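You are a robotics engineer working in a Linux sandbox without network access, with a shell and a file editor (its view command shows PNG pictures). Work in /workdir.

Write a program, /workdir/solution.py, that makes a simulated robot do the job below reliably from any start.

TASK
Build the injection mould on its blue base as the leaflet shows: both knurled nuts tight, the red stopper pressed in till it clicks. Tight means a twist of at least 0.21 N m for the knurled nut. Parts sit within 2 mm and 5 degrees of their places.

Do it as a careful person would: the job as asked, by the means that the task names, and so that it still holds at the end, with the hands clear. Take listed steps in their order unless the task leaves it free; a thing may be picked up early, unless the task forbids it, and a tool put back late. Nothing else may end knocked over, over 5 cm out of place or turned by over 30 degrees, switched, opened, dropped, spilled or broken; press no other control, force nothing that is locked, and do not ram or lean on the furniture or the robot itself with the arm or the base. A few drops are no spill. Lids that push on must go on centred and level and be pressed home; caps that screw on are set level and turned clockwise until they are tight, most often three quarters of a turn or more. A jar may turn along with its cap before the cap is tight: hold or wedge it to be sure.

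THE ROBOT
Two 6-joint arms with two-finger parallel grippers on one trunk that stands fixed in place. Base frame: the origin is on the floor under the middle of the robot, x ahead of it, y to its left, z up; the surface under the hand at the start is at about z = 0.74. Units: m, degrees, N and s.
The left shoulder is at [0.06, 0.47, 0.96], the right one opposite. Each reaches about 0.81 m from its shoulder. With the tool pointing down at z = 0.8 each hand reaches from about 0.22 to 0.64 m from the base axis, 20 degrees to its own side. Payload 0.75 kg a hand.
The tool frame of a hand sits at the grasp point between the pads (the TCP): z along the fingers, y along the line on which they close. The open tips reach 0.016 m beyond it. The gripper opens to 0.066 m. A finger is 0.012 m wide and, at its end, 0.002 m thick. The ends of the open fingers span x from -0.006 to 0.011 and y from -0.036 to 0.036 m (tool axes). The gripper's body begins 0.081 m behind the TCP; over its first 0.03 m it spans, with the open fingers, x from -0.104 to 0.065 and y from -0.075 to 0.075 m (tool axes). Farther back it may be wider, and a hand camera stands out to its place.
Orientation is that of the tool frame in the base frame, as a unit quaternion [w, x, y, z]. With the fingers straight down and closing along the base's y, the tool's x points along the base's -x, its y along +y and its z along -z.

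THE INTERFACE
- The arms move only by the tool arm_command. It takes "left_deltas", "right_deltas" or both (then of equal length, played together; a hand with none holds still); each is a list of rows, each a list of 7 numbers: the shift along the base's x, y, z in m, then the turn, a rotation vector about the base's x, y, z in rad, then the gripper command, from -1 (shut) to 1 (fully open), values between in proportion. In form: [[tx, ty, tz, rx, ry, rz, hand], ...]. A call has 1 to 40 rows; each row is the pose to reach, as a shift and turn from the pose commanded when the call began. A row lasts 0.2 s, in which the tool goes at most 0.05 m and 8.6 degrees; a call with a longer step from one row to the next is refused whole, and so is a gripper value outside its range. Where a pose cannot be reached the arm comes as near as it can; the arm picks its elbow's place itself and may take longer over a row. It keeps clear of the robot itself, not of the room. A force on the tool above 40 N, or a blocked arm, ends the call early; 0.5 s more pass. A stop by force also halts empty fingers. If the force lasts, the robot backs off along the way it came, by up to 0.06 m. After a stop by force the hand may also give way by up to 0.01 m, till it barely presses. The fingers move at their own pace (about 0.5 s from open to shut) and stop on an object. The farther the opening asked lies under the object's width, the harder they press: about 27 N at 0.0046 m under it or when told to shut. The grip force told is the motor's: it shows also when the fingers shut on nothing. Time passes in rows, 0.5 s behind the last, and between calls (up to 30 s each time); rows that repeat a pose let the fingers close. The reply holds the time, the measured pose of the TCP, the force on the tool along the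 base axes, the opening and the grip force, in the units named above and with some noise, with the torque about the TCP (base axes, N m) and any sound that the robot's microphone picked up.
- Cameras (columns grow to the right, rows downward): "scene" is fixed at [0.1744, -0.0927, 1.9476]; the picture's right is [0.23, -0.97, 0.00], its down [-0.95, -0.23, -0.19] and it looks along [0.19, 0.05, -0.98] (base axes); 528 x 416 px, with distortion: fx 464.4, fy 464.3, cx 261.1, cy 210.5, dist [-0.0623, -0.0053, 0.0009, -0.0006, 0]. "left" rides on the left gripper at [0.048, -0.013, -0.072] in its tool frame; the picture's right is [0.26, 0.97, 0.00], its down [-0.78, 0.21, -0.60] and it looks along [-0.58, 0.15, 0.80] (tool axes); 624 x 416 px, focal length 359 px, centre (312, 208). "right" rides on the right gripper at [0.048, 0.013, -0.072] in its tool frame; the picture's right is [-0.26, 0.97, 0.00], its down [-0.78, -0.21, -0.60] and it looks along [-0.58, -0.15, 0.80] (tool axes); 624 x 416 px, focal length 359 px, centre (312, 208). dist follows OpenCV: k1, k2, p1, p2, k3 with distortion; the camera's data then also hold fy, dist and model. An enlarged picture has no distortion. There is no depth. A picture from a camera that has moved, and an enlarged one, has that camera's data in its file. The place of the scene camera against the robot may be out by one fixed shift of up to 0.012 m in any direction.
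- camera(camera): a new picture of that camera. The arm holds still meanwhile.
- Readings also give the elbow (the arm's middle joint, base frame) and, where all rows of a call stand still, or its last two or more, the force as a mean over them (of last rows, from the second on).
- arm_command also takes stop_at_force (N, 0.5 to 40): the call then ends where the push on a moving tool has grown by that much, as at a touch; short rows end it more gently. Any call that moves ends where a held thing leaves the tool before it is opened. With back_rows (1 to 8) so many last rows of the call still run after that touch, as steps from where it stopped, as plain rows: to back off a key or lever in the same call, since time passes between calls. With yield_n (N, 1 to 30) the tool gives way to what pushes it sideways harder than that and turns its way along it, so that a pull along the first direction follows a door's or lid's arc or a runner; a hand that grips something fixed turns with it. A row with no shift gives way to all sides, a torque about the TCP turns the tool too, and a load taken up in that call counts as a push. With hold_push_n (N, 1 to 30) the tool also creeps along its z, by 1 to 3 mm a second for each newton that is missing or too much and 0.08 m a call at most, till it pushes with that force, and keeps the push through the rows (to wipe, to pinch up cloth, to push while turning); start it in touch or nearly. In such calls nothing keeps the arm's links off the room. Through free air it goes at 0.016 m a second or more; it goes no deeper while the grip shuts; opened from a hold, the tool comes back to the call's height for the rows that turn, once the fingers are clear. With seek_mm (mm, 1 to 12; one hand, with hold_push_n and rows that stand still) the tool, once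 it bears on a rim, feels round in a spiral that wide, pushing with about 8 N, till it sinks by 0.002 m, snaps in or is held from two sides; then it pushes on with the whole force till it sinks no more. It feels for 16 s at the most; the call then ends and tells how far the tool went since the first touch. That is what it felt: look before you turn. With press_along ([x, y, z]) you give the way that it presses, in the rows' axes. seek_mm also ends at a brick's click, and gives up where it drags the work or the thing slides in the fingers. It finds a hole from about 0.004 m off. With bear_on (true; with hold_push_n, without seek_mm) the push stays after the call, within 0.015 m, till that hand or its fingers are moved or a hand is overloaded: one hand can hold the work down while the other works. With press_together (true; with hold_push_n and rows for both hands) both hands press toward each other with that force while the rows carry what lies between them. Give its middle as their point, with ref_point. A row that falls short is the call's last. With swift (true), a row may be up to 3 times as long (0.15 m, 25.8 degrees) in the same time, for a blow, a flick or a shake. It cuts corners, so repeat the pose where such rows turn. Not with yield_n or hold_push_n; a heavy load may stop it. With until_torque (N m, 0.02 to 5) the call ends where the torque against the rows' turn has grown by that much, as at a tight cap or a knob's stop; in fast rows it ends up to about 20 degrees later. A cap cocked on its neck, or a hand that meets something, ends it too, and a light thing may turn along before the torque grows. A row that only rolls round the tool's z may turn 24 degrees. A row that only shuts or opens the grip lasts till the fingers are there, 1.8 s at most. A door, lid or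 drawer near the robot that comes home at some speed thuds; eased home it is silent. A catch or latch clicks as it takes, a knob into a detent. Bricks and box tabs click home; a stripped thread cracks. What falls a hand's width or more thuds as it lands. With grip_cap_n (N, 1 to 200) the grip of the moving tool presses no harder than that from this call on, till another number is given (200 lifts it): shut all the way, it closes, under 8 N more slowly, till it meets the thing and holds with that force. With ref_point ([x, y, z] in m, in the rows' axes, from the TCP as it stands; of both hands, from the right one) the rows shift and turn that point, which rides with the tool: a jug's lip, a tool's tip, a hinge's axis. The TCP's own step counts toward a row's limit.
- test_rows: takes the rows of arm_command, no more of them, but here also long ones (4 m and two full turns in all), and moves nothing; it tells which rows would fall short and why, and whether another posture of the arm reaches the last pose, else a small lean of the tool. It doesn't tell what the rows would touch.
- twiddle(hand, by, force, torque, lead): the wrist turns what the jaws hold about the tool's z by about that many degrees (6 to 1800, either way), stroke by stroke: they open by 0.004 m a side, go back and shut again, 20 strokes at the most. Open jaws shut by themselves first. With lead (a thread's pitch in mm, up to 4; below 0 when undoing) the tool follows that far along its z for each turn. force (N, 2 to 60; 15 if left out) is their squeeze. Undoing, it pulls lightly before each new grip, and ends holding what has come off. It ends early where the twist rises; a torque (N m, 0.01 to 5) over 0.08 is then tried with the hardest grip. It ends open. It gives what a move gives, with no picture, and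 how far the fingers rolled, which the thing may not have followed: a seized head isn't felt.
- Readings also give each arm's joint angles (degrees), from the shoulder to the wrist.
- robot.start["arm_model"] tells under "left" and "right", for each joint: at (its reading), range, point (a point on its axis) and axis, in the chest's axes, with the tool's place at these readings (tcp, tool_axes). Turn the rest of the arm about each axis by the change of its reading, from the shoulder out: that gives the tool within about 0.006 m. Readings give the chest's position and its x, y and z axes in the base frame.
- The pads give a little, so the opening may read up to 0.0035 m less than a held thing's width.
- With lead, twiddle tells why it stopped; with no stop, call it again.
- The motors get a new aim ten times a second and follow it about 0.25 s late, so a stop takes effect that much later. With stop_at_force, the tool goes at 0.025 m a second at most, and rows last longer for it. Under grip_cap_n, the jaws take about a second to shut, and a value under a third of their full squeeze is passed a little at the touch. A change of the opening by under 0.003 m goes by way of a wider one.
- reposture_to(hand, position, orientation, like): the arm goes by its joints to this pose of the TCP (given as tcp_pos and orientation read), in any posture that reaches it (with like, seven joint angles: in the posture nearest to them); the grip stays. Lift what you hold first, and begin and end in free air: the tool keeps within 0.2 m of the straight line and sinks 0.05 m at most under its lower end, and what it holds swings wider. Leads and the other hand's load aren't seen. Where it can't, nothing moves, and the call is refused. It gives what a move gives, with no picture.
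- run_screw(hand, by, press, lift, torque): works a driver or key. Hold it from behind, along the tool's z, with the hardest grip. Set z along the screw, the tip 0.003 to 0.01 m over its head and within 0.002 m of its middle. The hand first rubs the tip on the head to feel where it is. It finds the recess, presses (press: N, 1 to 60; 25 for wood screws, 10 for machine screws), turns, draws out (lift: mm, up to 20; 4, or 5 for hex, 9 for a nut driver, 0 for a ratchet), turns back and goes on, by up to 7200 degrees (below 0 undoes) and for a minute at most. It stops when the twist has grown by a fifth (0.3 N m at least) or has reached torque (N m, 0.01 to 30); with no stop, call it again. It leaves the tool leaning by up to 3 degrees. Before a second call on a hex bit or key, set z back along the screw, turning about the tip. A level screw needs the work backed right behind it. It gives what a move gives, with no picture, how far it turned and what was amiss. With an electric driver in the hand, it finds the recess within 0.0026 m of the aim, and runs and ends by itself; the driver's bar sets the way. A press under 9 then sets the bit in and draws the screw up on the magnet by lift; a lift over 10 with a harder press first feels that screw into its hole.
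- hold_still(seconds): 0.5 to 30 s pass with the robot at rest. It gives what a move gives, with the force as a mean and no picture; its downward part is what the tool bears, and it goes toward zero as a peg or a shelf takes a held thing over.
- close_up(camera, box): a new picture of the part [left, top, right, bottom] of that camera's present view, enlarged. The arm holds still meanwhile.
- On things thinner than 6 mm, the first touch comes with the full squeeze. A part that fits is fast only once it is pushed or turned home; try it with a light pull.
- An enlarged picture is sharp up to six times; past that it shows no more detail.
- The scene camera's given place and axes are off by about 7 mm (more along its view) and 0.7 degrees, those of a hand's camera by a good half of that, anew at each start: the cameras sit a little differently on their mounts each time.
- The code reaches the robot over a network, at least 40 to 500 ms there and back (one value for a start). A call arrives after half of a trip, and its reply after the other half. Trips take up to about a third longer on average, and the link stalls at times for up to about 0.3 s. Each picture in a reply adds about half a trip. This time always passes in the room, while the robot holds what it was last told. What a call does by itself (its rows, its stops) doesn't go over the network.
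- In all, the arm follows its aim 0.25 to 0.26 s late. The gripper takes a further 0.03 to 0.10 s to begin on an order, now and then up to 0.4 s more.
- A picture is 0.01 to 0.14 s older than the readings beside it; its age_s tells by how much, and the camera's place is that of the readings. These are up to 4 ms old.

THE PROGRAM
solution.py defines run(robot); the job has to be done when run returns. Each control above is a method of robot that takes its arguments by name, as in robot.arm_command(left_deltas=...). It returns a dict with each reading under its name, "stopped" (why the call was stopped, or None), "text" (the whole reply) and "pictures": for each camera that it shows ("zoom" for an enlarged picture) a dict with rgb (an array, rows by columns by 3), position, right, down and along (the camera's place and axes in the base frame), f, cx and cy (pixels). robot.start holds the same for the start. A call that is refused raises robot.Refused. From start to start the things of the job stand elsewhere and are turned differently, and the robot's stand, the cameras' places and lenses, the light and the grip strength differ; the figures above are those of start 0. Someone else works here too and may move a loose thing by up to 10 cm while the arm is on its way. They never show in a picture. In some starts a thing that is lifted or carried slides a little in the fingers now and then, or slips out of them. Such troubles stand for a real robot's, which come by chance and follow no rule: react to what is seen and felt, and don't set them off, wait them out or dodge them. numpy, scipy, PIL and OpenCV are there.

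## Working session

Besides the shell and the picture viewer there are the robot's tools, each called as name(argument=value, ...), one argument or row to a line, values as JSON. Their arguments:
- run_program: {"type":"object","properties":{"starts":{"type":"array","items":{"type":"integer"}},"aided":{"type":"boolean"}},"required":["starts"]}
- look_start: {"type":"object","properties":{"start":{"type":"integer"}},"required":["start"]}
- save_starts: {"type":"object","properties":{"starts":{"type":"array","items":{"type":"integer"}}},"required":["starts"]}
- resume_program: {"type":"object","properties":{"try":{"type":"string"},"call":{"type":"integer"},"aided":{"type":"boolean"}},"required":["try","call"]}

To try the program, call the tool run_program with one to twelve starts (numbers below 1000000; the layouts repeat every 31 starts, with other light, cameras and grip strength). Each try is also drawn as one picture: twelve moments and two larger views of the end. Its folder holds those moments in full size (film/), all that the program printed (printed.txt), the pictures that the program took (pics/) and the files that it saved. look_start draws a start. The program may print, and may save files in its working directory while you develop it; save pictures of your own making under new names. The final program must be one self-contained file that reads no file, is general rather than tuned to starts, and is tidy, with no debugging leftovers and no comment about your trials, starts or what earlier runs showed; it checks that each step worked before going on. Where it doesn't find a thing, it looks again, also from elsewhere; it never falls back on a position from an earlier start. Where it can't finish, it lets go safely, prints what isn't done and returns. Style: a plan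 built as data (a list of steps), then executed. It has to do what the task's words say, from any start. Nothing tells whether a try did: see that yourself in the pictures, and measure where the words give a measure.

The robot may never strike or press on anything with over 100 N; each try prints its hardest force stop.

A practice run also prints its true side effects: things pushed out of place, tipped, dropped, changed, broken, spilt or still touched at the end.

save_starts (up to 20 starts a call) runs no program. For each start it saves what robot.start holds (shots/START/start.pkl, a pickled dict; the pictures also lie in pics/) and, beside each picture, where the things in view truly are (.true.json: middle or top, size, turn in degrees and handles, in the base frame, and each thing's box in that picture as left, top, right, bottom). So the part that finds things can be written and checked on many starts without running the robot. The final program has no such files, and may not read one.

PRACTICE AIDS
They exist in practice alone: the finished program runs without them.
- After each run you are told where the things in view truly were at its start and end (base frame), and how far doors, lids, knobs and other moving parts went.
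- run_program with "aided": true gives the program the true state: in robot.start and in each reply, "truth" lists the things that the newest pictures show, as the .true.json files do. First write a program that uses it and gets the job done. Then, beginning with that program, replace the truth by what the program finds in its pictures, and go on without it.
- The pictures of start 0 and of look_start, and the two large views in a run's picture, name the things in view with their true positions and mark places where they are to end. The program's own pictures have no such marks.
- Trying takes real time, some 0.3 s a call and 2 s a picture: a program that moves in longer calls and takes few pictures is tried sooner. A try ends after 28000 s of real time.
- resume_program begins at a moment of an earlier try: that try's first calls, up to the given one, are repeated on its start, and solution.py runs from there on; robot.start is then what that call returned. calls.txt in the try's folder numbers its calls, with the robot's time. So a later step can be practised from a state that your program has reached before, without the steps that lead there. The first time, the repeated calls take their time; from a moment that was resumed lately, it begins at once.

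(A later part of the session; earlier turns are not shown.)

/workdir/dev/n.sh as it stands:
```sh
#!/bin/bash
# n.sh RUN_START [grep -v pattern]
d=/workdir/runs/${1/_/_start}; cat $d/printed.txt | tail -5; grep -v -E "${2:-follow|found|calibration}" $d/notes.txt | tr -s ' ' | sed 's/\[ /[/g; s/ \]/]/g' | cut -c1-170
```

```bash
cd /workdir && dev/n.sh 032_142 "follow" | awk '{c=substr($2,2)+0} c>=440 && c<=560' | cut -c1-190 | head -90; echo ------; dev/n.sh 032_138 "follow" | awk '{c=substr($2,2)+0} c>=400 && c<=500' | cut -c1-190 | head -70
```

```text
 849.0 c440 p106 sunk 119 [0.12 -0.11 123.47] BLOCKED
 850.6 c442 p107 grip knurled nut 0.61 [0.16 -0. -0.04 -0.24 1.91 0.]
 850.6 c443 p108 mould 0.56 320.73 [-0.19 -0.21 0.15 -0.23 -0.03 0.04]
 853.5 c444 p108 sunk 119 [0.25 0.06 123.83] BLOCKED
 857.4 c446 p108 sunk 119 [-0.38 -0.45 118.73] OK
 862.6 c449 p108 roll -160 at -159.4 [0.04, -0.03, -0.05] [-4.8, -6.4, -1.0] w 38.1 [400.67 -33.98 873.25] None 
 864.0 c450 p108 settled 1.00 [-0.25 0.18 -1.2 -0.32 -0.01 0.13]
 868.5 c452 p108 roll 160 at 159.5 [0.01, 0.08, 0.11] [-3.2, -4.6, -0.4] w 26.9 [399.38 -36.16 868.29] None 
 873.2 c454 p108 roll -160 at -159.3 [-0.04, 0.02, -0.04] [0.2, -0.5, 0.4] w 38.1 [399.8 -35.29 868.14] None 
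 874.5 c455 p108 settled 1.00 [-0.2 -0.9 -0.84 -0.47 0.22 -0.01]
 879.5 c457 p108 roll 160 at 159.5 [0.09, -0.06, 0.07] [0.6, 0.3, -2.2] w 26.9 [399.17 -36.98 868.65] None 
 883.9 c459 p108 roll -160 at -159.1 [0.08, -0.04, -0.01] [-0.1, -1.3, -2.4] w 37.8 [399.31 -37.28 872.19] None 
 885.0 c460 p108 settled 1.00 [-0.58 0.41 2.23 0.2 0.42 0.13]
 891.4 c462 p108 roll 160 at 159.1 [0.01, 0.01, 0.03] [1.9, 0.7, 0.0] w 25.9 [399.65 -36.01 871.47] None 
 895.8 c464 p108 roll -160 at -159.4 [-0.05, -0.02, -0.04] [0.1, 0.3, 0.3] w 37.8 [398.89 -35.5 872.37] None 
 897.3 c465 p108 settled 1.00 [0.32 -0.95 2.12 -1.15 -1.01 1.16]
 901.7 c467 p108 roll 160 at 159.1 [-0.06, 0.28, 0.05] [3.0, 3.4, -0.2] w 25.9 [399.07 -36.2 872.] None 
 906.5 c469 p108 roll -160 at -159.1 [-0.01, -0.01, -0.05] [2.6, 3.5, 0.3] w 37.8 [399.13 -35.3 872.27] None 
 907.8 c470 p108 settled 1.00 [-0.25 -0.92 2.04 -1.34 -1.12 0.1]
 912.2 c472 p108 roll 160 at 159.2 [-0.07, 0.16, 0.08] [-1.3, -3.5, -0.2] w 25.9 [398.84 -36.78 871.95] None 
 916.6 c474 p108 roll -160 at -159.1 [0.06, -0.06, -0.06] [-2.2, -2.5, -0.8] w 37.8 [399.09 -36.14 872.37] None 
 917.8 c475 p108 settled 1.00 [0.22 0.11 2. -1.19 -1.45 -0.18]
 922.3 c477 p108 roll 160 at 159.4 [0.15, -0.05, 0.09] [-1.2, -2.6, -0.5] w 25.9 [399.13 -35.35 871.87] None 
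 927.1 c479 p108 roll -160 at -159.3 [0.04, -0.08, -0.05] [-2.3, -3.9, -1.5] w 37.8 [398.51 -35.9 872.34] None 
 928.3 c480 p108 settled 1.00 [-0.07 0.73 1.9 -1.01 -1.35 0.]
 932.5 c482 p108 roll 160 at 102.0 [1.07, -0.43, 0.03] [1.6, 11.2, -1.5] w 5.8 [387.9 -24.16 872.31] stopped in row 14 (right hand): the torque grew by the amount asked; 
 936.9 c485 p108 roll -59 at -58.3 [-0.14, 0.04, -0.48] [-8.8, -21.0, 2.9] w 34.9 [401.4 -51.15 873.36] None 
 962.1 c499 p108 settled 1.60 [3.22 -17.46 3.74 -2.56 1.36 -1.57]
 963.8 c501 p108 roll -52 at -53.0 [-0.1, 0.0, 0.08] [-0.8, -0.7, 0.4] w 0.0 [397.54 -29.95 870.11] None 
 964.6 c502 p108 roll -46 at -46.7 [0.09, -0.04, 0.04] [-5.3, -6.3, 0.0] w 0.0 [396.88 -31.14 870.51] None 
 965.5 c503 p108 roll -40 at -40.9 [-0.03, 0.0, 0.07] [-1.6, -1.2, 0.8] w 0.0 [397.51 -29.88 870.16] None 
 966.3 c504 p108 roll -34 at -34.8 [0.0, 0.03, 0.06] [-3.4, -5.2, -0.1] w 0.0 [396.89 -30.51 870.05] None 
 967.2 c505 p108 roll -28 at -28.9 [-0.08, 0.0, 0.06] [0.5, 0.1, 0.0] w 0.0 [397.7 -29.64 870.18] None 
 968.1 c506 p108 roll -22 at -22.6 [-0.02, -0.02, 0.0] [-2.1, -4.0, 1.0] w 0.0 [397.5 -30.34 870.1] None 
 968.9 c507 p108 roll -16 at -16.8 [0.06, -0.01, 0.04] [-4.1, -5.7, -0.1] w 0.0 [397.37 -30.7 870.23] None 
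 969.7 c508 p108 roll -10 at -10.9 [-0.04, 0.02, 0.05] [-1.1, -1.7, 0.4] w 0.0 [397.46 -30.16 870.24] None 
 970.8 c509 p108 roll -4 at -4.8 [-0.02, 0.0, 0.04] [-1.3, -1.9, 0.0] w 0.0 [397.38 -30.47 870.25] None 
 971.5 c510 p108 roll 1 at 1.1 [0.07, 0.03, 0.05] [-2.1, -3.5, 0.3] w 0.0 [397.65 -30.19 870.26] None 
 972.3 c511 p108 roll 7 at 6.8 [-0.01, -0.07, 0.06] [-3.4, -3.5, 0.5] w 0.0 [397.41 -29.44 870.07] None 
 973.1 c512 p108 roll 13 at 13.1 [0.01, -0.04, 0.05] [-4.3, -7.8, -0.6] w 0.0 [397.11 -30.43 870.07] None 
 974.0 c513 p108 roll 19 at 19.2 [-0.05, 0.02, 0.05] [-0.6, -2.0, 0.0] w 0.0 [397.14 -29.66 870.15] None 
 974.8 c514 p108 roll 25 at 25.2 [-0.05, 0.05, 0.09] [-4.2, -5.2, 0.3] w 0.0 [397.29 -30.53 870.22] None 
 975.6 c515 p108 roll 31 at 31.2 [-0.02, 0.05, -0.01] [0.7, -0.2, 1.0] w 0.0 [398.02 -29.55 870.14] None 
 976.4 c516 p108 roll 37 at 37.1 [-0.05, 0.02, 0.07] [0.5, -1.1, 0.7] w 0.0 [397.1 -29.52 870.12] None 
 977.2 c517 p108 roll 43 at 43.1 [-0.05, 0.0, 0.03] [2.1, 3.4, 0.9] w 0.0 [398.09 -28.47 869.44] None 
 978.0 c518 p108 roll 43 at 43.4 [0.07, -0.01, -0.04] [-4.0, -4.6, -0.8] w 0.0 [397.13 -29.89 869.5] None 
 981.8 c520 p108 roll -160 at -158.9 [0.0, -0.07, -0.3] [3.8, -15.2, 0.5] w 35.8 [438.75 -66.41 870.77] None 
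1015.7 c534 p108 settled 1.60 [34.72 -31. 1.06 -1.37 -1.21 -3.88]
1020.0 c536 p108 roll 160 at 159.2 [-0.04, 0.04, 0.03] [-1.5, -2.2, 0.6] w 0.0 [393.97 -32.78 868.2] None 
1024.4 c538 p108 roll -160 at -159.3 [-0.05, 0.03, -0.06] [-1.6, -0.5, 1.2] w 38.1 [394.21 -32.75 867.27] None 
1025.8 c539 p108 settled 1.00 [0.43 0.52 1.61 0.38 -0.07 -0.11]
1030.2 c541 p108 roll 160 at 159.2 [0.01, -0.01, 0.01] [0.7, 2.1, -1.9] w 0.0 [400.1 -36.34 873.24] None 
1034.5 c543 p108 roll -160 at -159.3 [0.03, -0.04, -0.02] [0.4, 0.3, -0.3] w 38.1 [400.68 -36.99 874.96] None 
1035.9 c544 p108 settled 1.00 [-0.58 -0.35 -0.8 0.18 0.06 0.48]
1040.3 c546 p108 roll 160 at 159.1 [-0.04, 0.06, 0.06] [1.5, 1.6, 1.3] w 0.0 [397.75 -35.11 867.] None 
1044.6 c548 p108 roll -160 at -159.3 [0.01, -0.03, -0.03] [-1.4, -1.3, 0.7] w 38.1 [393.92 -32.34 867.16] None 
1046.2 c549 p108 settled 1.00 [-0.5 -0.16 -0.89 -0.21 0.01 0.18]
1050.6 c551 p108 roll 160 at 159.1 [-0.07, 0.02, 0.05] [1.9, 0.9, -0.5] w 0.0 [400.1 -35.17 872.7] None 
1052.6 c552 p108 pulled 8.73
1057.5 c555 p108 TROUBLE Trouble('the nut does not get tight')
1060.1 c557 p108 STEP screw the first knurled nut tight 2
1060.1 c557 p108 route knurled nut [0, 42, 2, 1] 13.29 right lean 60 29 slack 191 179 roll -52 -130 tip [4.71 0. -0.67] checked 6 58
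------
 860.5 c401 p98 sunk 119 [0.22 -0.36 118.9] OK
 866.4 c404 p98 roll -160 at -159.2 [0.05, -0.02, -0.05] [-2.1, -1.6, -1.8] w 38.0 [344.55 -13.7 874.85] None 
 869.6 c406 p98 settled 1.05 [-0.63 -0.2 -1.87 0.07 0.13 0.14]
 874.5 c408 p98 roll 160 at 159.3 [0.05, -0.09, 0.06] [0.7, -1.2, 0.4] w 26.1 [345.07 -15.08 865.51] None 
 879.4 c410 p98 roll -160 at -159.5 [0.0, -0.05, -0.01] [-0.2, -0.3, -0.8] w 38.2 [344.36 -14.72 866.1] None 
 883.1 c412 p98 settled 1.05 [-0.33 -0.6 -1.55 -0.04 -0.04 0.12]
 887.9 c414 p98 roll 160 at 159.2 [0.15, 0.03, 0.07] [-1.7, -0.6, 0.7] w 26.1 [345.19 -15.11 866.98] None 
 892.9 c416 p98 roll -160 at -159.4 [-0.03, 0.04, -0.05] [1.2, 1.8, 0.3] w 38.2 [346.32 -13.54 869.07] None 
 894.7 c417 p98 settled 1.00 [-0.27 -0.06 0.73 0.66 1.04 -0.4]
 899.8 c419 p98 roll 160 at 159.2 [0.09, -0.22, 0.09] [1.2, 2.7, 0.5] w 25.9 [345.46 -14.36 868.22] None 
 904.9 c421 p98 roll -160 at -159.3 [0.01, -0.03, -0.01] [-0.4, -0.7, -0.4] w 38.0 [344.13 -15.76 867.83] None 
 906.7 c422 p98 settled 1.00 [0.04 0.55 -1.34 0.36 -0.28 -0.13]
 911.5 c424 p98 roll 160 at 159.2 [0.08, 0.01, 0.13] [0.0, 0.6, 0.9] w 25.9 [345.17 -14.09 865.28] None 
 916.5 c426 p98 roll -160 at -159.3 [0.09, -0.03, -0.09] [0.3, 0.1, 1.4] w 38.0 [341.62 -12.51 865.41] None 
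 919.6 c428 p98 settled 1.05 [-0.24 -0.04 -2.28 0.07 -0.3 0.09]
 927.4 c430 p98 roll 160 at 159.7 [-0.04, 0.05, 0.1] [2.1, 2.9, -0.3] w 25.9 [345.06 -14.61 865.4] None 
 932.2 c432 p98 roll -160 at -158.9 [-0.01, -0.02, -0.02] [0.9, 2.1, -0.3] w 38.0 [345.39 -15.74 865.48] None 
 935.3 c434 p98 settled 1.05 [0.21 -0.92 -0.05 -0.06 -0.11 -0.01]
 941.7 c436 p98 roll 160 at 159.2 [-0.05, 0.11, 0.1] [0.3, 0.3, 3.6] w 26.1 [345.27 -14.85 866.74] None 
 947.4 c438 p98 roll -160 at -159.2 [-0.06, 0.02, -0.04] [1.3, 1.8, -0.2] w 38.2 [345.26 -14.56 865.72] None 
 948.8 c439 p98 settled 1.00 [-0.27 0.05 1.81 0.49 -0.13 0.43]
 954.3 c441 p98 roll 160 at 144.7 [-0.15, 0.0, -0.01] [1.9, 4.8, 2.0] w 21.8 [342.55 -4.63 871.59] stopped in row 14 (right hand): the torque grew by the amount asked; th
 959.6 c444 p98 roll -59 at -58.8 [0.12, -0.06, -0.38] [-8.4, -16.7, 10.5] w 32.6 [345.28 -19.5 870.76] None 
 985.2 c458 p98 settled 1.60 [0.16 -7.69 3.5 -1.45 0.76 -0.4]
 987.4 c460 p98 roll -52 at -53.1 [-0.01, 0.06, 0.07] [-0.1, -1.2, 0.8] w 0.0 [343.96 -10.67 867.51] None 
 988.6 c461 p98 roll -46 at -47.3 [0.05, -0.03, 0.04] [-1.5, -2.8, 0.6] w 0.0 [343.2 -10.73 867.45] None 
 989.6 c462 p98 roll -40 at -41.1 [-0.03, 0.01, 0.07] [1.6, 1.7, 1.0] w 0.0 [344.22 -10.02 866.94] None 
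 990.7 c463 p98 roll -34 at -35.3 [-0.08, 0.02, 0.06] [1.5, 3.0, 0.0] w 0.0 [343.49 -11.12 866.65] None 
 991.9 c464 p98 roll -28 at -29.0 [0.05, -0.03, 0.03] [-1.3, -2.0, 0.9] w 0.0 [343.42 -11.29 866.19] None 
 992.9 c465 p98 roll -22 at -23.1 [-0.03, -0.04, 0.01] [-2.1, -4.2, 0.3] w 0.0 [342.85 -11.8 866.35] None 
 993.9 c466 p98 roll -16 at -17.3 [-0.04, -0.06, 0.07] [-1.6, -3.1, -0.3] w 0.0 [342.63 -11.7 866.26] None 
 994.9 c467 p98 roll -10 at -11.4 [-0.04, -0.01, 0.07] [-1.2, -0.5, 0.6] w 0.0 [342.47 -11.2 865.99] None 
 996.0 c468 p98 roll -4 at -5.4 [-0.04, 0.0, 0.08] [-1.0, -1.0, 0.7] w 0.0 [342.44 -11.01 865.93] None 
 997.0 c469 p98 roll 1 at 0.7 [-0.08, 0.03, 0.11] [1.0, -1.2, 0.1] w 0.0 [342.58 -10.6 866.07] None 
 998.0 c470 p98 roll 7 at 6.8 [-0.01, 0.0, 0.04] [-1.5, -3.5, 0.2] w 0.0 [342.55 -11.21 865.73] None 
 999.0 c471 p98 roll 13 at 13.0 [-0.04, -0.05, 0.04] [-2.4, -3.2, 1.0] w 0.0 [342.53 -11.05 865.66] None 
1000.0 c472 p98 roll 19 at 18.7 [-0.04, 0.0, 0.09] [-1.0, -2.0, 1.0] w 0.0 [342.54 -10.73 865.57] None 
1001.0 c473 p98 roll 25 at 24.9 [0.0, -0.02, 0.07] [0.0, -1.3, -0.4] w 0.0 [342.33 -10.54 865.55] None 
1002.1 c474 p98 roll 31 at 30.9 [-0.02, -0.03, 0.03] [-0.7, -1.9, 1.1] w 0.0 [342.24 -11.35 865.48] None 
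1003.1 c475 p98 roll 37 at 36.9 [0.02, -0.04, 0.06] [-3.0, -6.1, 0.4] w 0.0 [341.79 -11.65 865.3] None 
1004.1 c476 p98 roll 43 at 42.9 [0.0, 0.06, 0.04] [-0.8, -2.0, 0.2] w 0.0 [342.65 -10.88 865.39] None 
1005.1 c477 p98 roll 42 at 42.9 [-0.04, 0.0, 0.06] [-0.6, -1.6, 1.3] w 0.0 [342.58 -10.88 865.3] None 
1009.0 c479 p98 roll -160 at -158.7 [0.09, 0.05, -0.37] [9.9, -6.9, 3.3] w 35.3 [382.35 -35.44 867.29] None 
1045.8 c493 p98 settled 1.60 [33.5 -22.48 0.82 -0.59 -1.41 -3.51]
1050.7 c495 p98 roll 160 at 159.3 [-0.04, 0.01, 0.02] [1.5, 3.0, 1.8] w 0.0 [339.11 -10.71 866.08] None 
1055.6 c497 p98 roll -160 at -158.6 [0.09, -0.06, -0.3] [6.4, -9.6, 1.1] w 35.8 [378.28 -37.44 867.33] None 
```

```bash
cd /workdir && cat src/m_hand.py src/l_look.py
```

```text
# ---------------------------------------------------------------- handling

def between_pads(kind, frame):
    """A part's pose in the tool's frame once the closing fingers have centred it and set it square."""
    if kind.round and abs(frame[1, 2]) < 0.7:
        turn = swing(frame[:3, 2], frame[:3, 2] * [1, 0, 1])
    else:
        across = frame[:3, np.abs(frame[1, :3]).argmax()]
        turn = swing(across, Y * across[1])
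    return pose(rot(turn) @ frame[:3, :3], frame[:3, 3] * [1, 0, 1])


def top_of(kind, frame):
    return carry(frame, kind.points)[:, 2].max()


class Handler(Watcher):
    """Takes, puts down and drags things."""

    def approach(self, arm, part, tool, opening):
        """Looks at a part from over a pose, and goes down to that pose as the part truly lies."""
        kind, before = part.kind, part.frame
        up, depth = unit(Z - tool[:3, 1] * tool[2, 1]), top_of(kind, before) - carry(tool, TIP)[2]
        hover = shift(up * (depth + 0.022)) @ tool
        self.park(arm)
        self.travel(arm, hover, OPEN if self.roomy(hover) else opening)
        self.confirm(arm, part)
        change = gap(part.frame, before)
        if norm(change[:3]) > 0.006 or norm(change[3:]) > 6 * DEG:
            raise Trouble(f"the {kind.name} has moved")
        if norm(gap(part.frame, self.scene.base)[:2]) < 0.07 and part.frame[2, 3] > TABLE + 0.02:
            self.sight_mould(arm, [(kind.shape, part.frame)])
        tool = part.frame @ inv(before) @ tool
        arm.set_jaws(opening)
        arm.settle(shift(up * (depth + 0.006)) @ tool, 2 * MM)
        for _ in range(2):
            arm.glide(tool, 0.25)
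            if gap(arm.tool, tool)[2] < 1.8 * MM:
                return
            tool = shift(-MM * Z) @ tool
        if gap(arm.tool, tool)[2] > 2 * MM + max(3 * MM, 0.35 * depth):
            raise arm.balk(f"the fingers did not get down at the {kind.name}")

    def pick(self, part, move):
        arm, kind = move.arm, part.kind
        self.approach(arm, part, shift(-1.5 * MM * Z * (kind is PIN)) @ move.pick, move.girth + PLAY)
        grip = between_pads(kind, inv(arm.tool) @ part.frame)
        arm.set_jaws(0)
        note("  gripped", kind.name, arm.width / MM, "of", move.girth / MM, arm.reply[arm.hand + "_grasp_force"])
        if not -4.5 * MM < arm.width - move.girth < 2 * MM:
            self.scene.lose(part)
            arm.set_jaws(move.girth + PLAY)
            raise arm.balk(f"the fingers missed the {kind.name}")
        self.scene.loose.remove(part)
        arm.held, arm.grip, arm.girth = kind, grip, move.girth

    def open_hand(self, arm, frame):
        """Lets go of the held part, which should come to rest at that pose."""
        self.scene.loose.append(Part(arm.held, frame))
        arm.held = None
        arm.set_jaws(arm.girth + PLAY)
        return self.scene.loose[-1]

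    def withdraw(self, arm, part):
        arm.set_jaws(arm.girth + PLAY)
        arm.rise(top_of(part.kind, part.frame) - carry(arm.tool, TIP)[2] + 0.024)
        return part

    def release(self, arm, frame):
        return self.withdraw(arm, self.open_hand(arm, frame))

    def put_down(self, arm, frame):
        self.travel(arm, shift(0.03 * Z) @ frame @ inv(arm.grip))
        self.check_grip(arm)
        if tool_costs(arm, shift(3 * MM * Z) @ frame[None] @ inv(arm.grip), arm.girth, 0, self.scene.relief(), 70 * DEG)[0] >= NEVER:
            frame = arm.held.resting(arm.carried[:3, :3], np.r_[frame[:2, 3], carry(frame, arm.held.points)[:, 2].min()])
        arm.bring(shift(0.006 * Z) @ frame)
        arm.bring(shift(-0.0015 * Z) @ frame, 0.12)
        self.confirm(arm, self.release(arm, frame))

    def shift_part(self, part, zone):
        """Puts a part somewhere outside a zone; tells whether there was a way to."""
        scene = self.scene
        stations = [Station(part.frame[None], 0.03, 0)] + free_stations(part.kind, part.frame, scene.bench.frame, scene.relief(part, [zone]))
        move = route(self.arms, part.kind, stations, range(1, len(stations)), scene.relief(part))
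        if move:
            self.pick(part, move)
            self.put_down(move.arm, move.frame)
        return move is not None

    def drag_plate(self, part):
        """Draws a plate by one of its holes to where it can be grasped; tells whether there was a way to."""
        drag = drag_for(self.arms, part.kind, part.frame, self.scene.bench.frame, self.scene.relief(part))
        if drag:
            arm, start, end, frame = drag
            self.approach(arm, part, start, 0)
            part.frame = frame
            arm.glide(end, 0.2)
            arm.glide(shift(gap(end, arm.tool)[:3] * [0.8, 0.8, 0]) @ end, 0.2)
            arm.follow([arm.q])
            note("  dragged", gap(end, start)[:3] / MM, gap(arm.tool, end)[:3] / MM)
            arm.glide(shift(0.01 * Z - 0.025 * arm.tool[:3, 2]) @ arm.tool)
            part.fresh = False
            self.scene.lose(part)
            self.look_for(part)
        return drag is not None

    def free_part(self, part):
        """Makes a part easier to grasp; tells whether there was a way to."""
        around = Shape().rod(part.kind.size.max() / MM + 100, 0, 30), shift(part.frame[:3, 3])
        others = sorted(self.scene.loose, key=lambda other: norm(gap(other.frame, part.frame)[:3]))[1:]
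        near = [other for other in others if nearby([(other.kind.shape, other.frame)], part.frame[:3, 3], part.kind.size.max() / 2 + 0.04)]
        return self.drag_plate(part) or any(self.shift_part(other, around) for other in near)

    def draw_base(self):
        """Clears a lane and draws the base by its pillars to where both arms reach it with upright hands."""
        scene = self.scene
        self.need(BASE)
        site = scene.best_site(self.arms)
        note("site", None if site is None else site[:3, 3] / MM, "from", scene.base[:3, 3] / MM)
        if site is not None and any(self.shift_part(part, scene.lane(site)) for part in scene.in_lane(site)):
            return
        holds = {arm: None if site is None else pillar_hold(arm, scene.standing(), site, scene.relief()) for arm in self.arms}
        if all(hold is not None for hold in holds.values()):
            self.park()
            self.tow({arm: self.grasp_pillar(arm, hold) for arm, hold in holds.items()}, site)
            for arm in self.arms:
                arm.set_jaws(PILLAR + 6 * MM + PLAY)
                arm.glide(shift(0.03 * Z - 0.03 * arm.tool[:3, 2]) @ arm.tool)
            self.sight_mould(arm)
            if norm(gap(scene.base, site)[:2]) > 0.012:
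                raise Trouble("the base did not get to its site")
        scene.placed = True

    def grasp_pillar(self, arm, hold):
        """Takes hold of a pillar at about that pose against the base; gives the pose that came of it."""
        scene = self.scene
        self.travel(arm, shift(0.03 * Z) @ scene.base @ hold @ shift(-0.03 * Z), PILLAR + 6 * MM + PLAY)
        self.sight_mould(arm)
        arm.glide(scene.base @ hold)
        arm.set_jaws(0)
        if abs(arm.width - PILLAR) > 4 * MM:
            raise arm.balk("the fingers missed the pillar")
        return inv(scene.standing()) @ arm.tool

    def tow(self, holds, site):
        start, self.scene.base = self.scene.standing(), site
        way = gap(site, start)
        count = int(norm(way[:3]) / 0.012 + norm(way[3:]) / (4 * DEG)) + 4
        shares = (1 - np.cos(np.pi * np.arange(1, count + 1) / count)) / 2
        drive({arm: arm.lead([arm.angles(nudge(start, share * way) @ hold) for share in shares]) for arm, hold in holds.items()})
        for _ in range(3):
            lags = {arm: np.clip(gap(site @ hold, arm.tool)[:3], -0.012, 0.012) * [1, 1, 0] for arm, hold in holds.items()}
            note("  lags", *[lag / MM for lag in lags.values()], *[arm.reply[arm.hand + "_ft_force"] for arm in holds])
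            if max(map(norm, lags.values())) < 0.004:
                break
            drive({arm: [arm.linkage.angles(shift(share * lag) @ arm.linkage.tool(arm.aim)) for share in (0.3, 0.6, 0.9, 0.9)]
                   for arm, lag in lags.items()})
        drive({arm: arm.lead([arm.q] * 2) for arm in holds})

    def recover(self):
        """After a trouble: frees and lifts the hands, puts down what they hold, and looks for what has gone missing."""
        scene = self.scene
        for arm in self.arms:
            if arm.has_lost():
                back = arm.origin - arm.tool[:3, 3]
                scene.lose(Part(arm.held, shift(unit(back) * min(0.1, 0.7 * norm(back))) @ arm.carried))
                arm.held = None
            if not arm.held and arm.opening < arm.width - 2 * MM:
                arm.set_jaws(arm.width + PLAY)
            if arm.adrift or scene.relief().clearance(arm.tool, finger_points(round(arm.width, 3)), 12) < 0.01:
                arm.rise(0.025)
        for arm in self.arms:
            if arm.held:
                stations = free_stations(arm.held, arm.carried, scene.bench.frame, scene.relief())
                frame = cheapest_pose(arm, stations, scene.relief())
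                if frame is None:
                    frame = min((station.frames[0] for station in stations), key=lambda frame: norm(gap(frame, arm.rest)[:3]))
                    frame = arm.held.resting(arm.carried[:3, :3], np.r_[frame[:2, 3], carry(frame, arm.held.points)[:, 2].min()])
                self.put_down(arm, frame)
        for part in list(scene.missing):
            if part.frame is not None:
                self.look_for(part)


# ---------------------------------------------------------------- looking

# Poses from which an arm surveys the bench: ahead of and inward from its shoulder, height, inward yaw, lean.
SURVEY = ((0.27, 0.02, 1.03, 0, -20), (0.27, 0.20, 1.03, 0, -20), (0.30, 0.34, 1.03, 0, -20), (0.24, 0.40, 1.03, 10, -12),
          (0.36, 0.42, 1.0, 20, 5), (0.38, 0.27, 0.98, -70, 0), (0.45, 0.22, 1.0, 0, -3), (0.46, 0.0, 1.0, 0, -7),
          (0.42, -0.03, 0.98, 80, -10))
MOULD_PRIOR = stiffness(4, 4, 1.5, 0.3, 0.3, 1)


class Watcher:
    """Moves the arms about, and keeps what is known of the bench up to date by their cameras."""

    def __init__(self, robot):
        self.robot, self.arms, self.scene = robot, [], None
        self.asides = itertools.cycle((0, 0.04, -0.04, 0.02, -0.02))  # each survey looks from other places

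    @property
    def clock(self):
        return max((arm.reply["time_s"] for arm in self.arms), default=0)

    def survey(self):
        """Each arm's shots of the whole bench."""
        shots, aside = [[], []], next(self.asides)
        for arm, own in zip(self.arms, shots):
            side, foot = arm.linkage.side, arm.linkage.shoulder * [1, 1, 0]
            arm.opening = OPEN
            for x, y, z, yaw, lean in SURVEY:
                tool = pose(hand_turn(side * (yaw * DEG - 8 * aside), lean * DEG), foot + [x, side * (y - aside), z])
                arm.follow(arm.timed(arm.line(arm.tool, tool)))
                own.append(arm.shoot())
            arm.follow(arm.timed(arm.line(arm.tool, arm.rest)))
        return shots

    def views_of(self, shots):
        return [anchored(arm.sight.view(shot), self.scene.bench) for arm, own in zip(self.arms, shots) for shot in own]

    def take_stock(self):
        """Calibrates arms and cameras on the trays, and finds the parts."""
        self.arms, self.scene = both_arms(self.robot), None
        for arm in self.arms[::-1]:
            arm.reposture(arm.angles(arm.rest))
        shots = self.survey()
        bench = calibrate([arm.sight for arm in self.arms], shots)
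        if bench is None:
            raise Trouble("the trays were not made out")
        self.scene = Scene(bench, find_leaflet([arm.sight.view(shot) for arm, own in zip(self.arms, shots) for shot in own], bench.frame))
        views = self.views_of(shots)
        self.scene.search(views, list(self.scene.missing))
        if self.scene.missing:
            self.scene.search(views + self.views_of(self.survey()), list(self.scene.missing))

    def need(self, kind):
        """Looks over the whole bench again unless the base, or a loose part of that kind, is known."""
        def known():
            return not self.scene.lacks(kind) or any(part.kind is kind for part in self.scene.loose)

        if not known():
            self.park()
            views = self.views_of(self.survey())
            for part in list(self.scene.missing):
                self.pursue(views, part, FAINT)
        if not known():
            raise Trouble(f"the {kind.name} was not found")

    def pursue(self, views, part, least):
        """Searches the views for a missing part, and looks closely at one doubtful find after another."""
        for _ in range(4):
            if not self.scene.search(views, [part], least) or self.recognise(self.look_down(part.frame[:3, 3], 0, 0.16), part):
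                break
            part.frame = None

    def look_down(self, place, turn, distance):
        """Looks at a place with the nearer arm, from about that far (degrees) round it."""
        arm = min(self.arms, key=lambda arm: norm(place - arm.linkage.shoulder) + 0.1 * norm(place - arm.tool[:3, 3]))
        eye, outward = arm.sight.mount[:3, 3], heading(place - arm.linkage.shoulder)
        turns, leans, spans = np.mgrid[-105:106:15, -15:31:5, 1:1.7:0.3].reshape(3, -1)
        tools = np.array([pose(hand_turn(outward + a * DEG, b * DEG), place) @ shift(span * distance * unit(eye - 0.03 * Z) - eye)
                          for a, b, span in zip(turns, leans, spans)])
        costs = tool_costs(arm, tools, OPEN, 0, self.scene.relief()) + np.abs(turns - turn) / 50 + 2 * spans
        self.park(arm)
        if costs.min() < NEVER:
            self.travel(arm, tools[costs.argmin()], OPEN)
        return arm

    def look_for(self, part):
        """Looks from three sides about the place where a part went missing."""
        place, views, part.frame = np.r_[part.frame[:2, 3], TABLE + 0.01], [], None
        for turn, least in ((0, None), (75, SURE), (-75, FAINT)):
            if part in self.scene.missing:
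                views.append(anchored(self.look_down(place, turn, 0.32).look(), self.scene.bench))
                if part.kind is BASE and self.scene.fitted:
                    self.scene.search_mould(views[-1], part)
                elif least:
                    self.pursue(views, part, least)

    def roomy(self, tool):
        """Whether the fingers can open wide at that pose."""
        return self.scene.relief().clearance(tool, finger_points(OPEN), 30) > 0.003

    def travel(self, arm, goal, opening=None):
        """Takes the tool to a pose over all that is in the way; the fingers open on the way if there is room for it."""
        arm.moor()
        if opening is not None and self.roomy(arm.tool):
            arm.opening = min(opening, OPEN)
        arm.follow(way_to(arm, goal, self.scene.bench.frame, self.scene.relief()))
        if opening is not None:
            arm.set_jaws(opening)

    def park(self, but=None):
        for arm in self.arms:
            if arm is not but and norm(gap(arm.tool, arm.rest)[:3]) > 0.03:
                self.travel(arm, arm.sight.tool(np.r_[arm.angles(arm.rest)[:5], np.clip(arm.q[5], -0.8, 0.8)]))

    def foreseen(self, arm, q):
        """A view with the geometry that the camera has at those readings."""
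        return arm.sight.view(Shot(self.robot.start["pictures"][arm.hand], q, arm.width))

    def close_view(self, arm, points, border=0.015):
        """A picture enlarged around the points."""
        whole = self.foreseen(arm, arm.q)
        pixels = whole.pixels(points)
        size = np.ptp(pixels, axis=0) + 2 * border * whole.focal / norm(points.mean(0) - whole.eye)
        share = max(*(size / whole.size), 0.25)
        if share > 0.75:
            return arm.look()
        corner = np.clip((pixels.min(0) + pixels.max(0) - share * whole.size) / 2, 0, (1 - share) * whole.size)
        return arm.look(np.r_[corner, corner + share * whole.size])

    def clear_of_things(self, arm, tool, relief=None):
        """The pose, raised as far as it takes to keep the hand and what it holds well off everything."""
        points = np.vstack([arm.cargo, finger_points(round(arm.width, 3)), body_points(arm.linkage.side)])
        return shift(Z * max(0.014 - (relief or self.scene.relief()).clearance(tool, points, 6), 0)) @ tool

    def vantage(self, arm, over, point):
        """A pose near over, no nearer the table's edge, from which the camera sees best past the held part where a point of the mould is."""
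        scene, options = self.scene, []
        mould, relief = scene.mould(), scene.relief()
        lever = np.c_[np.eye(3), skew(scene.base[:3, 3] - point)] * np.array([[1], [1], [0.3]])
        asides = np.vstack([0 * X] + [radius * spokes(12) for radius in (0.025, 0.05, 0.075, 0.1)])
        room = inland(carry(inv(scene.bench.frame), point + asides))
        for turn, aside in itertools.product((0, -35, 35) if arm.held.plate else (0,), asides[room >= min(room[0], 0.08) - 0.005]):
            tool = self.clear_of_things(arm, nudge(over, np.r_[aside, turn * DEG * Z]), relief)
            if not options or tool_costs(arm, tool, 0, 0) < NEVER:
                screens = [(arm.held.shape, shift(way) @ tool @ arm.grip) for way in 0.003 * spokes(3)]
                trace = Trace(self.foreseen(arm, arm.angles(tool)), mould, scene.base, screens)
                slopes = trace.slopes(scene.base)
                spread = np.trace(lever @ np.linalg.solve(slopes.T * trace.weight @ slopes / 6 + MOULD_PRIOR, lever.T))
                detour = norm(gap(tool, over) * [1, 1, 1, 0.12, 0.12, 0.12])
                options.append((spread + (0.006 * detour) ** 2 + (0.3 * MM) ** 2 * bool(options), tool))
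        note("  vantage", options[0][0] ** 0.5 / MM, min(o[0] for o in options) ** 0.5 / MM, gap(min(options, key=lambda option: option[0])[1], over)[[0, 1, 2, 5]] / MM)
        return min(options, key=lambda option: option[0])[1]

    def recognise(self, arm, part):
        """Looks at a loose part from nearby and sets its pose right, or counts it as missing; tells whether it is there."""
        if self.roomy(arm.tool):
            arm.set_jaws(OPEN)
        kind, scene, view = part.kind, self.scene, arm.look()
        screens, lying_pin = nearby(scene.things(part), part.frame[:3, 3], 0.15), kind is PIN and part.frame[2, 2] < 0.9
        tilt = 0.7 if np.abs(part.frame[2, :3]).max() > 0.9995 else 4
        prior = stiffness(5, 5, 1, tilt, tilt, 5)
        found = spot(kind, part.frame, view, prior, 0.008, screens)
        if kind in HOLLOWS and overturned(kind, found.frame, view, screens):
            found = fit(kind.shape, found.frame @ FLIP, [view], prior, None, screens)
        if kind is PIN:  # it mirrors its surroundings, so that only a faint outline tells
            merit, least = found.score, 0.3 if lying_pin else 0.2
        else:
            merit = merit_of(kind, found, [view], Relief(scene.floors + screens))
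            least = 0.2 if kind is SPRING else 0.3 if part.fresh or kind in (NUT, SPRUE) else 0.45
        note("  confirm", kind.name, merit, gap(found.frame, part.frame) / np.repeat([MM, DEG], 3), view=view.frame, items=[(kind.name, found.frame)])
        if merit < least:
            scene.lose(part)
        else:
            part.frame = kind.like(head_first(found.frame, [view], screens)[1] if lying_pin else found.frame, part.frame)
        return merit >= least

    def confirm(self, arm, part):
        if not self.recognise(arm, part):
            raise Trouble(f"the {part.kind.name} is not where it was")

    def check_grip(self, arm):
        """Looks how the part lies in the fingers; tells whether it could be made out."""
        kind, prior = arm.held, stiffness(2, 0.5, 1.5, 1.5, 6, 1.5, axes=arm.tool)
        view = self.close_view(arm, carry(arm.carried, kind.points))
        screens = [(self.scene.mould().pegs(), self.scene.base)]
        fits = [spot(kind, arm.carried, view, prior, 0.005, screens)]
        if fits[0].score < 0.62 or norm(gap(fits[0].frame, arm.carried) * [1, 1, 1, 0.04, 0.04, 0.04]) > 2 * MM:
            for sunk, turned in itertools.product((0, 5, 10), (0, -10, 10, -25, 25)):
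                guess = shift(-sunk * MM * Z) @ arm.tool @ about(0.7 * TIP, Y * turned * DEG) @ arm.grip
                found = spot(kind, guess, view, prior, 0.005, screens, 1)
                fits.append(found._replace(score=found.score - 0.03))
        found = max(fits, key=lambda f: f.score)
        note("  grip", kind.name, found.score, gap(inv(arm.tool) @ found.frame, arm.grip) / np.repeat([MM, DEG], 3), view=view.frame, items=[(kind.name, found.frame)])
        if found.score > 0.35:
            arm.grip = inv(arm.tool) @ found.frame
        return found.score > 0.35

    def sight_mould(self, arm, screens=(), slightly=False):
        """Sets the mould's pose right by a new picture, if that shows enough of it; gives the picture."""
        scene, view = self.scene, arm.look()
        screens = [(arm.held.shape, arm.carried)] if arm.held else screens
        if slightly:
            found = fit(scene.mould(), scene.base, [view], stiffness(0.5, 0.5, 0.3, 0.1, 0.1, 0.2), None, screens, (6, 4, 3))
        else:
            found = locate(scene.mould(), scene.standing(), view, MOULD_PRIOR, 0.008, screens)
            if found.score < 0.5 and (moved := scene.match_mould(view, 0.02, screens)) and moved.score > found.score + 0.1:
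                found = moved
        note("  mould", found.score, found.support, gap(found.frame, scene.base if slightly else scene.standing()) / np.repeat([MM, DEG], 3), view=view.frame, items=[("mould base", found.frame)] + [(s.kind.name, found.frame @ s.frame) for s in scene.fitted])
        if found.score > 0.35:
            scene.base = found.frame
        elif not slightly and Trace(view, scene.mould(), scene.base, screens).weight.sum() > 70:
            scene.lose(Part(BASE, scene.base))
            raise Trouble("the mould is not where it was")
        return view
```

```bash
cd /workdir && cat dev/n.sh; ls -d */ ; for r in $(ls -d tries/03[12]_* tries/02[89]_* 2>/dev/null | xargs -n1 basename); do dev/n.sh $r "follow" | grep -E " roll (160|-160)" | awk -v r=$r '{ for(i=1;i<=NF;i++) if($i=="w"){w=$(i+1); x=substr($(i+2),2); y=$(i+3)}; if ($0 ~ /stopped/) printf "%s n=%d at %s w %s d %.1f | ", r, n, $7, w, sqrt((x-px)^2+(y-py)^2); if ($5==160) n++; if ($0 ~ /stopped/) n=0; px=x; py=y }'; echo; done
```

```text
#!/bin/bash
# n.sh RUN_START [grep -v pattern]
d=/workdir/runs/${1/_/_start}; cat $d/printed.txt | tail -5; grep -v -E "${2:-follow|found|calibration}" $d/notes.txt | tr -s ' ' | sed 's/\[ /[/g; s/ \]/]/g' | cut -c1-170
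dev/
pics/
runs/
shots/
src/
start0/basename: missing operand
Try 'basename --help' for more information.
```

```bash
cd /workdir && dev/n.sh 032_130 "zzzz" | grep -n "STEP put the retainer" | head -3; dev/n.sh 032_130 "zzzz" | awk '/STEP put the retainer/{f++} f>=1' | head -75 | cut -c1-200
```

```text
230: 364.0 c185 p45 STEP put the retainer plate over the pins 1
 364.0 c185 p45 STEP put the retainer plate over the pins 1
 364.0 c185 p45 route retainer plate [0, 4] 8.26 left lean 15 14 slack 119 14 roll 9 -150 tip [-0.52 0. -0.43] checked 5 5
 370.5 c186 p45 follow left 25 miss [0.2 1.5 -0.3] [0.14 0.04 -0. 0.15 -0.03 0.02] F [6.4, -1.5, -1.2] w 65.6 
 370.5 c187 p46 confirm retainer plate 0.85 [0.19 -0.27 -0.65 0.01 -0.02 0.06]
 373.2 c189 p46 follow left 5 miss [0.6 0.8 1.] [0.1 -0.14 0.02 0.04 -0.02 0.08] F [-1.7, 1.3, 1.7] w 59.8 
 373.2 c189 p46 settled 1.00 [0.57 0.82 1.01 -0.14 -0.04 -0.12]
 375.0 c190 p46 follow left 5 miss [-0.3 0.8 0.4] [0.14 -0.03 -0.03 -0.1 0.18 0.38] F [-3.9, 0.6, 2.2] w 59.8 
 376.5 c191 p46 gripped retainer plate 49.30 of 50.00 22.90
 376.5 c191 p46 vantage 1.28 0.98 [50. 86.6 0. 0.]
 382.4 c192 p46 follow left 25 miss [0.3 -0.2 -1.2] [0.05 0.27 -0.3 -0.12 0.18 0.07] F [-3.9, 6.2, -1.2] w 49.3 
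 382.4 c193 p47 grip retainer plate 0.85 [0.05 0.05 0.07 -0.21 -0.07 -0.13]
 382.4 c194 p48 mould 0.63 86.77 [0.14 0.16 0.79 -0.03 0.28 0.16]
 387.5 c195 p48 follow left 20 miss [-2. 2. -4.1] [-0.05 -0.03 0.73 -0.08 0.05 0.32] F [-3.1, 7.1, -1.1] w 49.3 
 390.1 c196 p48 follow left 9 miss [0.5 -1.8 2.1] [-0.03 -0.36 0.42 -0.03 -0.77 0.02] F [3.6, -7.9, 5.4] w 49.3 
 390.1 c196 p48 sunk 80 [0.64 -1.86 82.16] OK
 390.1 c197 p49 grip retainer plate 0.86 [0.45 -0.01 0.02 0.12 9.96 0.03]
 393.9 c198 p49 follow left 14 miss [-10.6 -12.1 13.] [-1.23 -1.38 0.41 -0.49 -1.47 0.52] F [1.1, -6.8, 0.1] w 49.6 thud
 393.9 c198 p49 TROUBLE Trouble('the retainer plate has turned in the fingers')
 400.1 c199 p49 TROUBLE Trouble('the arm was stopped: stopped in row 27 (left hand): the held thing left the tool; the commanded pose is now the measured one')
 401.9 c200 p49 follow left 5 miss [5.7 -5.3 5.9] [-0.06 -0.05 -1.35 -0.16 0.32 -0.21] F [0.8, 0.2, -3.1] w 0.0 
 404.5 c202 p49 follow right 5 miss [1.9 0.3 1.9] [-0.01 -0.07 -0.31 0.08 -0.28 -0.02] F [-2.5, 0.8, -2.8] w 59.8 
 408.0 c204 p49 follow left 9 miss [-1.1 0.2 0.8] [-0.03 -0.22 0.13 -0.16 0.06 0.3] F [1.8, -2.9, -0.1] w 65.6 
 412.1 c206 p50 follow left 15 miss [-0.6 -0. -0.1] [-0.17 -0.04 0.08 0.25 -0.02 -0.17] F [-3.2, 5.6, -1.7] w 65.6 
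 412.1 c207 p51 found retainer plate [389.26 240.07 752.93] tilt 0 0.78
 416.5 c208 p51 follow left 16 miss [-0.7 -0.1 -0.5] [0.02 -0.1 0.15 -0.05 0. 0.02] F [2.8, -1.6, 0.6] w 65.6 
 420.8 c209 p51 follow right 17 miss [1.7 -0.4 -0.3] [-0.17 0.12 -0.12 -0.1 -0.04 -0.18] F [0.4, 1.2, 1.5] w 66.0 
 420.8 c210 p52 mould 0.68 365.49 [-0.3 2.41 -0.76 -0.16 0.04 -0.36]
 420.8 c210 p52 seated ejector pin 0.66 [0.14 0. -0.31 0.02 -0.27 -0.]
 423.6 c211 p52 follow right 8 miss [-2.6 -0.8 -0.9] [0.28 -0.08 0.32 -0.16 0.14 0.31] F [-1.4, -0.7, 1.1] w 66.0 
 423.6 c212 p53 mould 0.70 434.80 [-0.03 -0.16 -0.41 -0.04 0.02 -0.01]
 423.6 c212 p53 seated ejector pin 0.22 [-0.02 1.73 7.82 1.13 3.11 0.]
 425.8 c213 p53 follow right 6 miss [0.6 0.8 0.6] [0.04 0.02 -0.16 -0.1 -0.03 0.08] F [3.8, 4.6, -0.2] w 66.0 
 425.8 c214 p54 mould 0.72 379.01 [-0.01 0.25 -0.79 -0.15 0.02 -0.07]
 425.8 c214 p54 seated ejector pin 0.18 [-0.83 1.19 7.68 2. 2.21 0.]
 425.8 c214 p54 TROUBLE Trouble('the ejector pin does not sit right')
 427.9 c215 p54 follow right 5 miss [0.2 1.7 0.4] [0.02 0.22 -0.37 0.2 0.08 -0.13] F [2.5, 4.3, -0.1] w 66.0 
 432.0 c217 p55 follow right 15 miss [-0.1 -0.9 -1.] [-0.03 -0.08 0.3 -0.1 -0.2 -0.07] F [-3.6, -3.6, -2.0] w 66.0 
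 444.3 c220 p56 follow right 25 miss [-1. -0.3 -0.2] [0.13 0.05 -0.03 -0.1 0.24 0.26] F [-2.4, -5.2, -1.0] w 66.0 
 444.3 c221 p57 found ejector pin [331.77 304.18 752.63] tilt 92 0.39
 456.5 c222 p57 follow right 18 miss [-0.5 -0. -0.3] [0.02 -0.12 0.13 -0.03 -0.05 -0.21] F [3.0, 0.4, 1.9] w 66.0 
 460.4 c223 p57 follow left 15 miss [-0.7 0.8 -0.8] [-0.08 -0.07 0.34 0.32 -0.35 -0.31] F [0.2, -0.1, 1.7] w 65.6 
 460.4 c224 p58 confirm ejector pin 0.39 [-10.24 -2.97 -0.31 0.05 -0. 0.01]
 463.9 c225 p58 follow left 12 miss [0.1 0. -0.3] [0.04 0.03 0.04 -0.02 -0.06 -0.18] F [0.9, -1.7, -2.1] w 65.6 
 468.9 c226 p58 follow right 20 miss [-0. 0.3 0.6] [0.09 -0.01 -0.1 -0.13 0.1 0.22] F [-0.3, 0.4, 2.1] w 66.0 
 468.9 c227 p59 mould 0.72 371.61 [0.05 -0.27 -0.69 -0.15 0.03 0.1]
 468.9 c227 p59 seated ejector pin 0.66 [0.11 0.01 -0.31 -0.01 -0.09 -0.]
 468.9 c227 p59 STEP stand the second ejector pin on its head 2
 468.9 c227 p59 route ejector pin [0, 1] 5.06 left lean 32 59 slack 211 77 roll 27 -111 tip [0.17 0. 8.4] checked 2 2
 474.3 c228 p59 follow right 17 miss [-0.1 0.4 0.3] [0.06 -0.11 0. 0.07 -0. -0.11] F [2.1, 0.9, 2.5] w 66.0 
 478.8 c229 p59 follow left 18 miss [-0.2 -1. 0.3] [-0.05 -0.01 -0.14 -0.2 0.06 0.3] F [-2.3, 2.9, 1.4] w 65.6 
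 478.8 c230 p60 confirm ejector pin 0.35 [0.28 3.49 0.17 0.53 -0.05 1.36]
 481.8 c232 p60 follow left 5 miss [0.7 0.2 -0.] [0.01 0.02 0. 0.22 -0.05 -0.28] F [-0.2, 0.9, 1.6] w 15.6 
 481.8 c232 p60 settled 1.00 [0.65 0.2 -0.04 0.28 -0.05 0.18]
 483.6 c233 p60 follow left 5 miss [0.7 -0.3 0.5] [0.03 -0.08 -0.04 0.06 -0.04 -0.28] F [0.3, 0.2, 1.8] w 15.6 
 484.6 c234 p60 gripped ejector pin 0.00 of 6.00 18.30
 485.6 c235 p60 TROUBLE Trouble('the fingers missed the ejector pin')
 487.3 c236 p60 follow left 5 miss [0.5 -0.7 0.2] [0. -0.09 -0.01 0.01 -0.18 0.02] F [2.4, -1.0, -3.3] w 16.0 
 491.3 c237 p60 follow left 15 miss [0.1 0.5 0.6] [0.02 -0.08 -0.05 0.11 0.15 -0.38] F [2.4, -1.6, 0.6] w 66.0 
 495.4 c239 p61 follow left 15 miss [0.2 -0.3 -0.] [-0.02 0.05 -0.05 0.04 -0.03 -0.05] F [-2.3, 2.4, -0.7] w 66.0 
 505.8 c241 p62 follow left 25 miss [-0.3 -0.5 0.2] [-0.14 -0.15 0.11 0.03 -0.12 -0.22] F [2.7, -0.9, 0.2] w 66.0 
 505.8 c242 p63 found ejector pin [735.82 128.36 772.31] tilt 10 0.44
 514.5 c243 p63 follow left 17 miss [-0.1 0.3 0.1] [-0. 0.02 -0.1 0.1 0.2 0.1] F [-7.5, 4.5, 0.6] w 66.0 
 514.5 c244 p64 confirm ejector pin 0.35 [-1.93 -0.6 0.05 1.39 -2.06 0.45]
 519.6 c245 p64 follow left 20 miss [-0.3 -0.2 -0.7] [-0.1 0.05 0.11 0.05 -0.01 -0.07] F [2.7, 0.0, 1.4] w 66.0 
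 524.0 c246 p64 follow right 17 miss [0.4 -0.3 0.6] [-0.1 -0.09 0.01 0.07 0.02 -0.38] F [0.3, 1.1, 1.8] w 66.0 
 524.0 c247 p65 mould 0.73 371.30 [0.02 0.17 -0.51 -0.11 0.05 0.01]
 524.0 c247 p65 seated ejector pin 0.64 [0.15 0.02 -0.31 -0.06 -0.06 -0.]
 524.0 c247 p65 STEP stand the second ejector pin on its head 3
 524.0 c247 p65 route ejector pin [0, 1] 7.12 left lean 52 50 slack 17 69 roll -18 -96 tip [1.53 0. 21.21] checked 2 2
 529.3 c248 p65 follow right 17 miss [0.1 -0.9 0.5] [-0.25 -0.06 -0.05 0.01 0.01 0.12] F [1.7, 1.1, 1.2] w 66.0 
 535.5 c249 p65 follow left 26 miss [-1.2 0.1 -0.9] [-0.1 -0.25 0.61 0.64 -0.22 -0.47] F [0.1, 0.3, 1.1] w 16.0 
 535.5 c250 p66 confirm ejector pin 0.34 [-0.44 5.77 0.02 -1.47 -0.18 0.09]
 537.5 c251 p66 follow left 5 miss [-0.1 1. 1.1] [0.07 -0.19 0.05 -0.21 0.38 0.5] F [-0.2, -1.5, 1.7] w 16.0 
 537.5 c251 p66 settled 1.00 [-0.12 0.91 1.06 0.29 0.12 -0.15]
 539.5 c252 p66 follow left 6 miss [-0. -0.7 0.] [0.01 0.2 -0.59 -0.84 0.65 1.24] F [-7.1, 4.6, 2.3] w 16.0 
```

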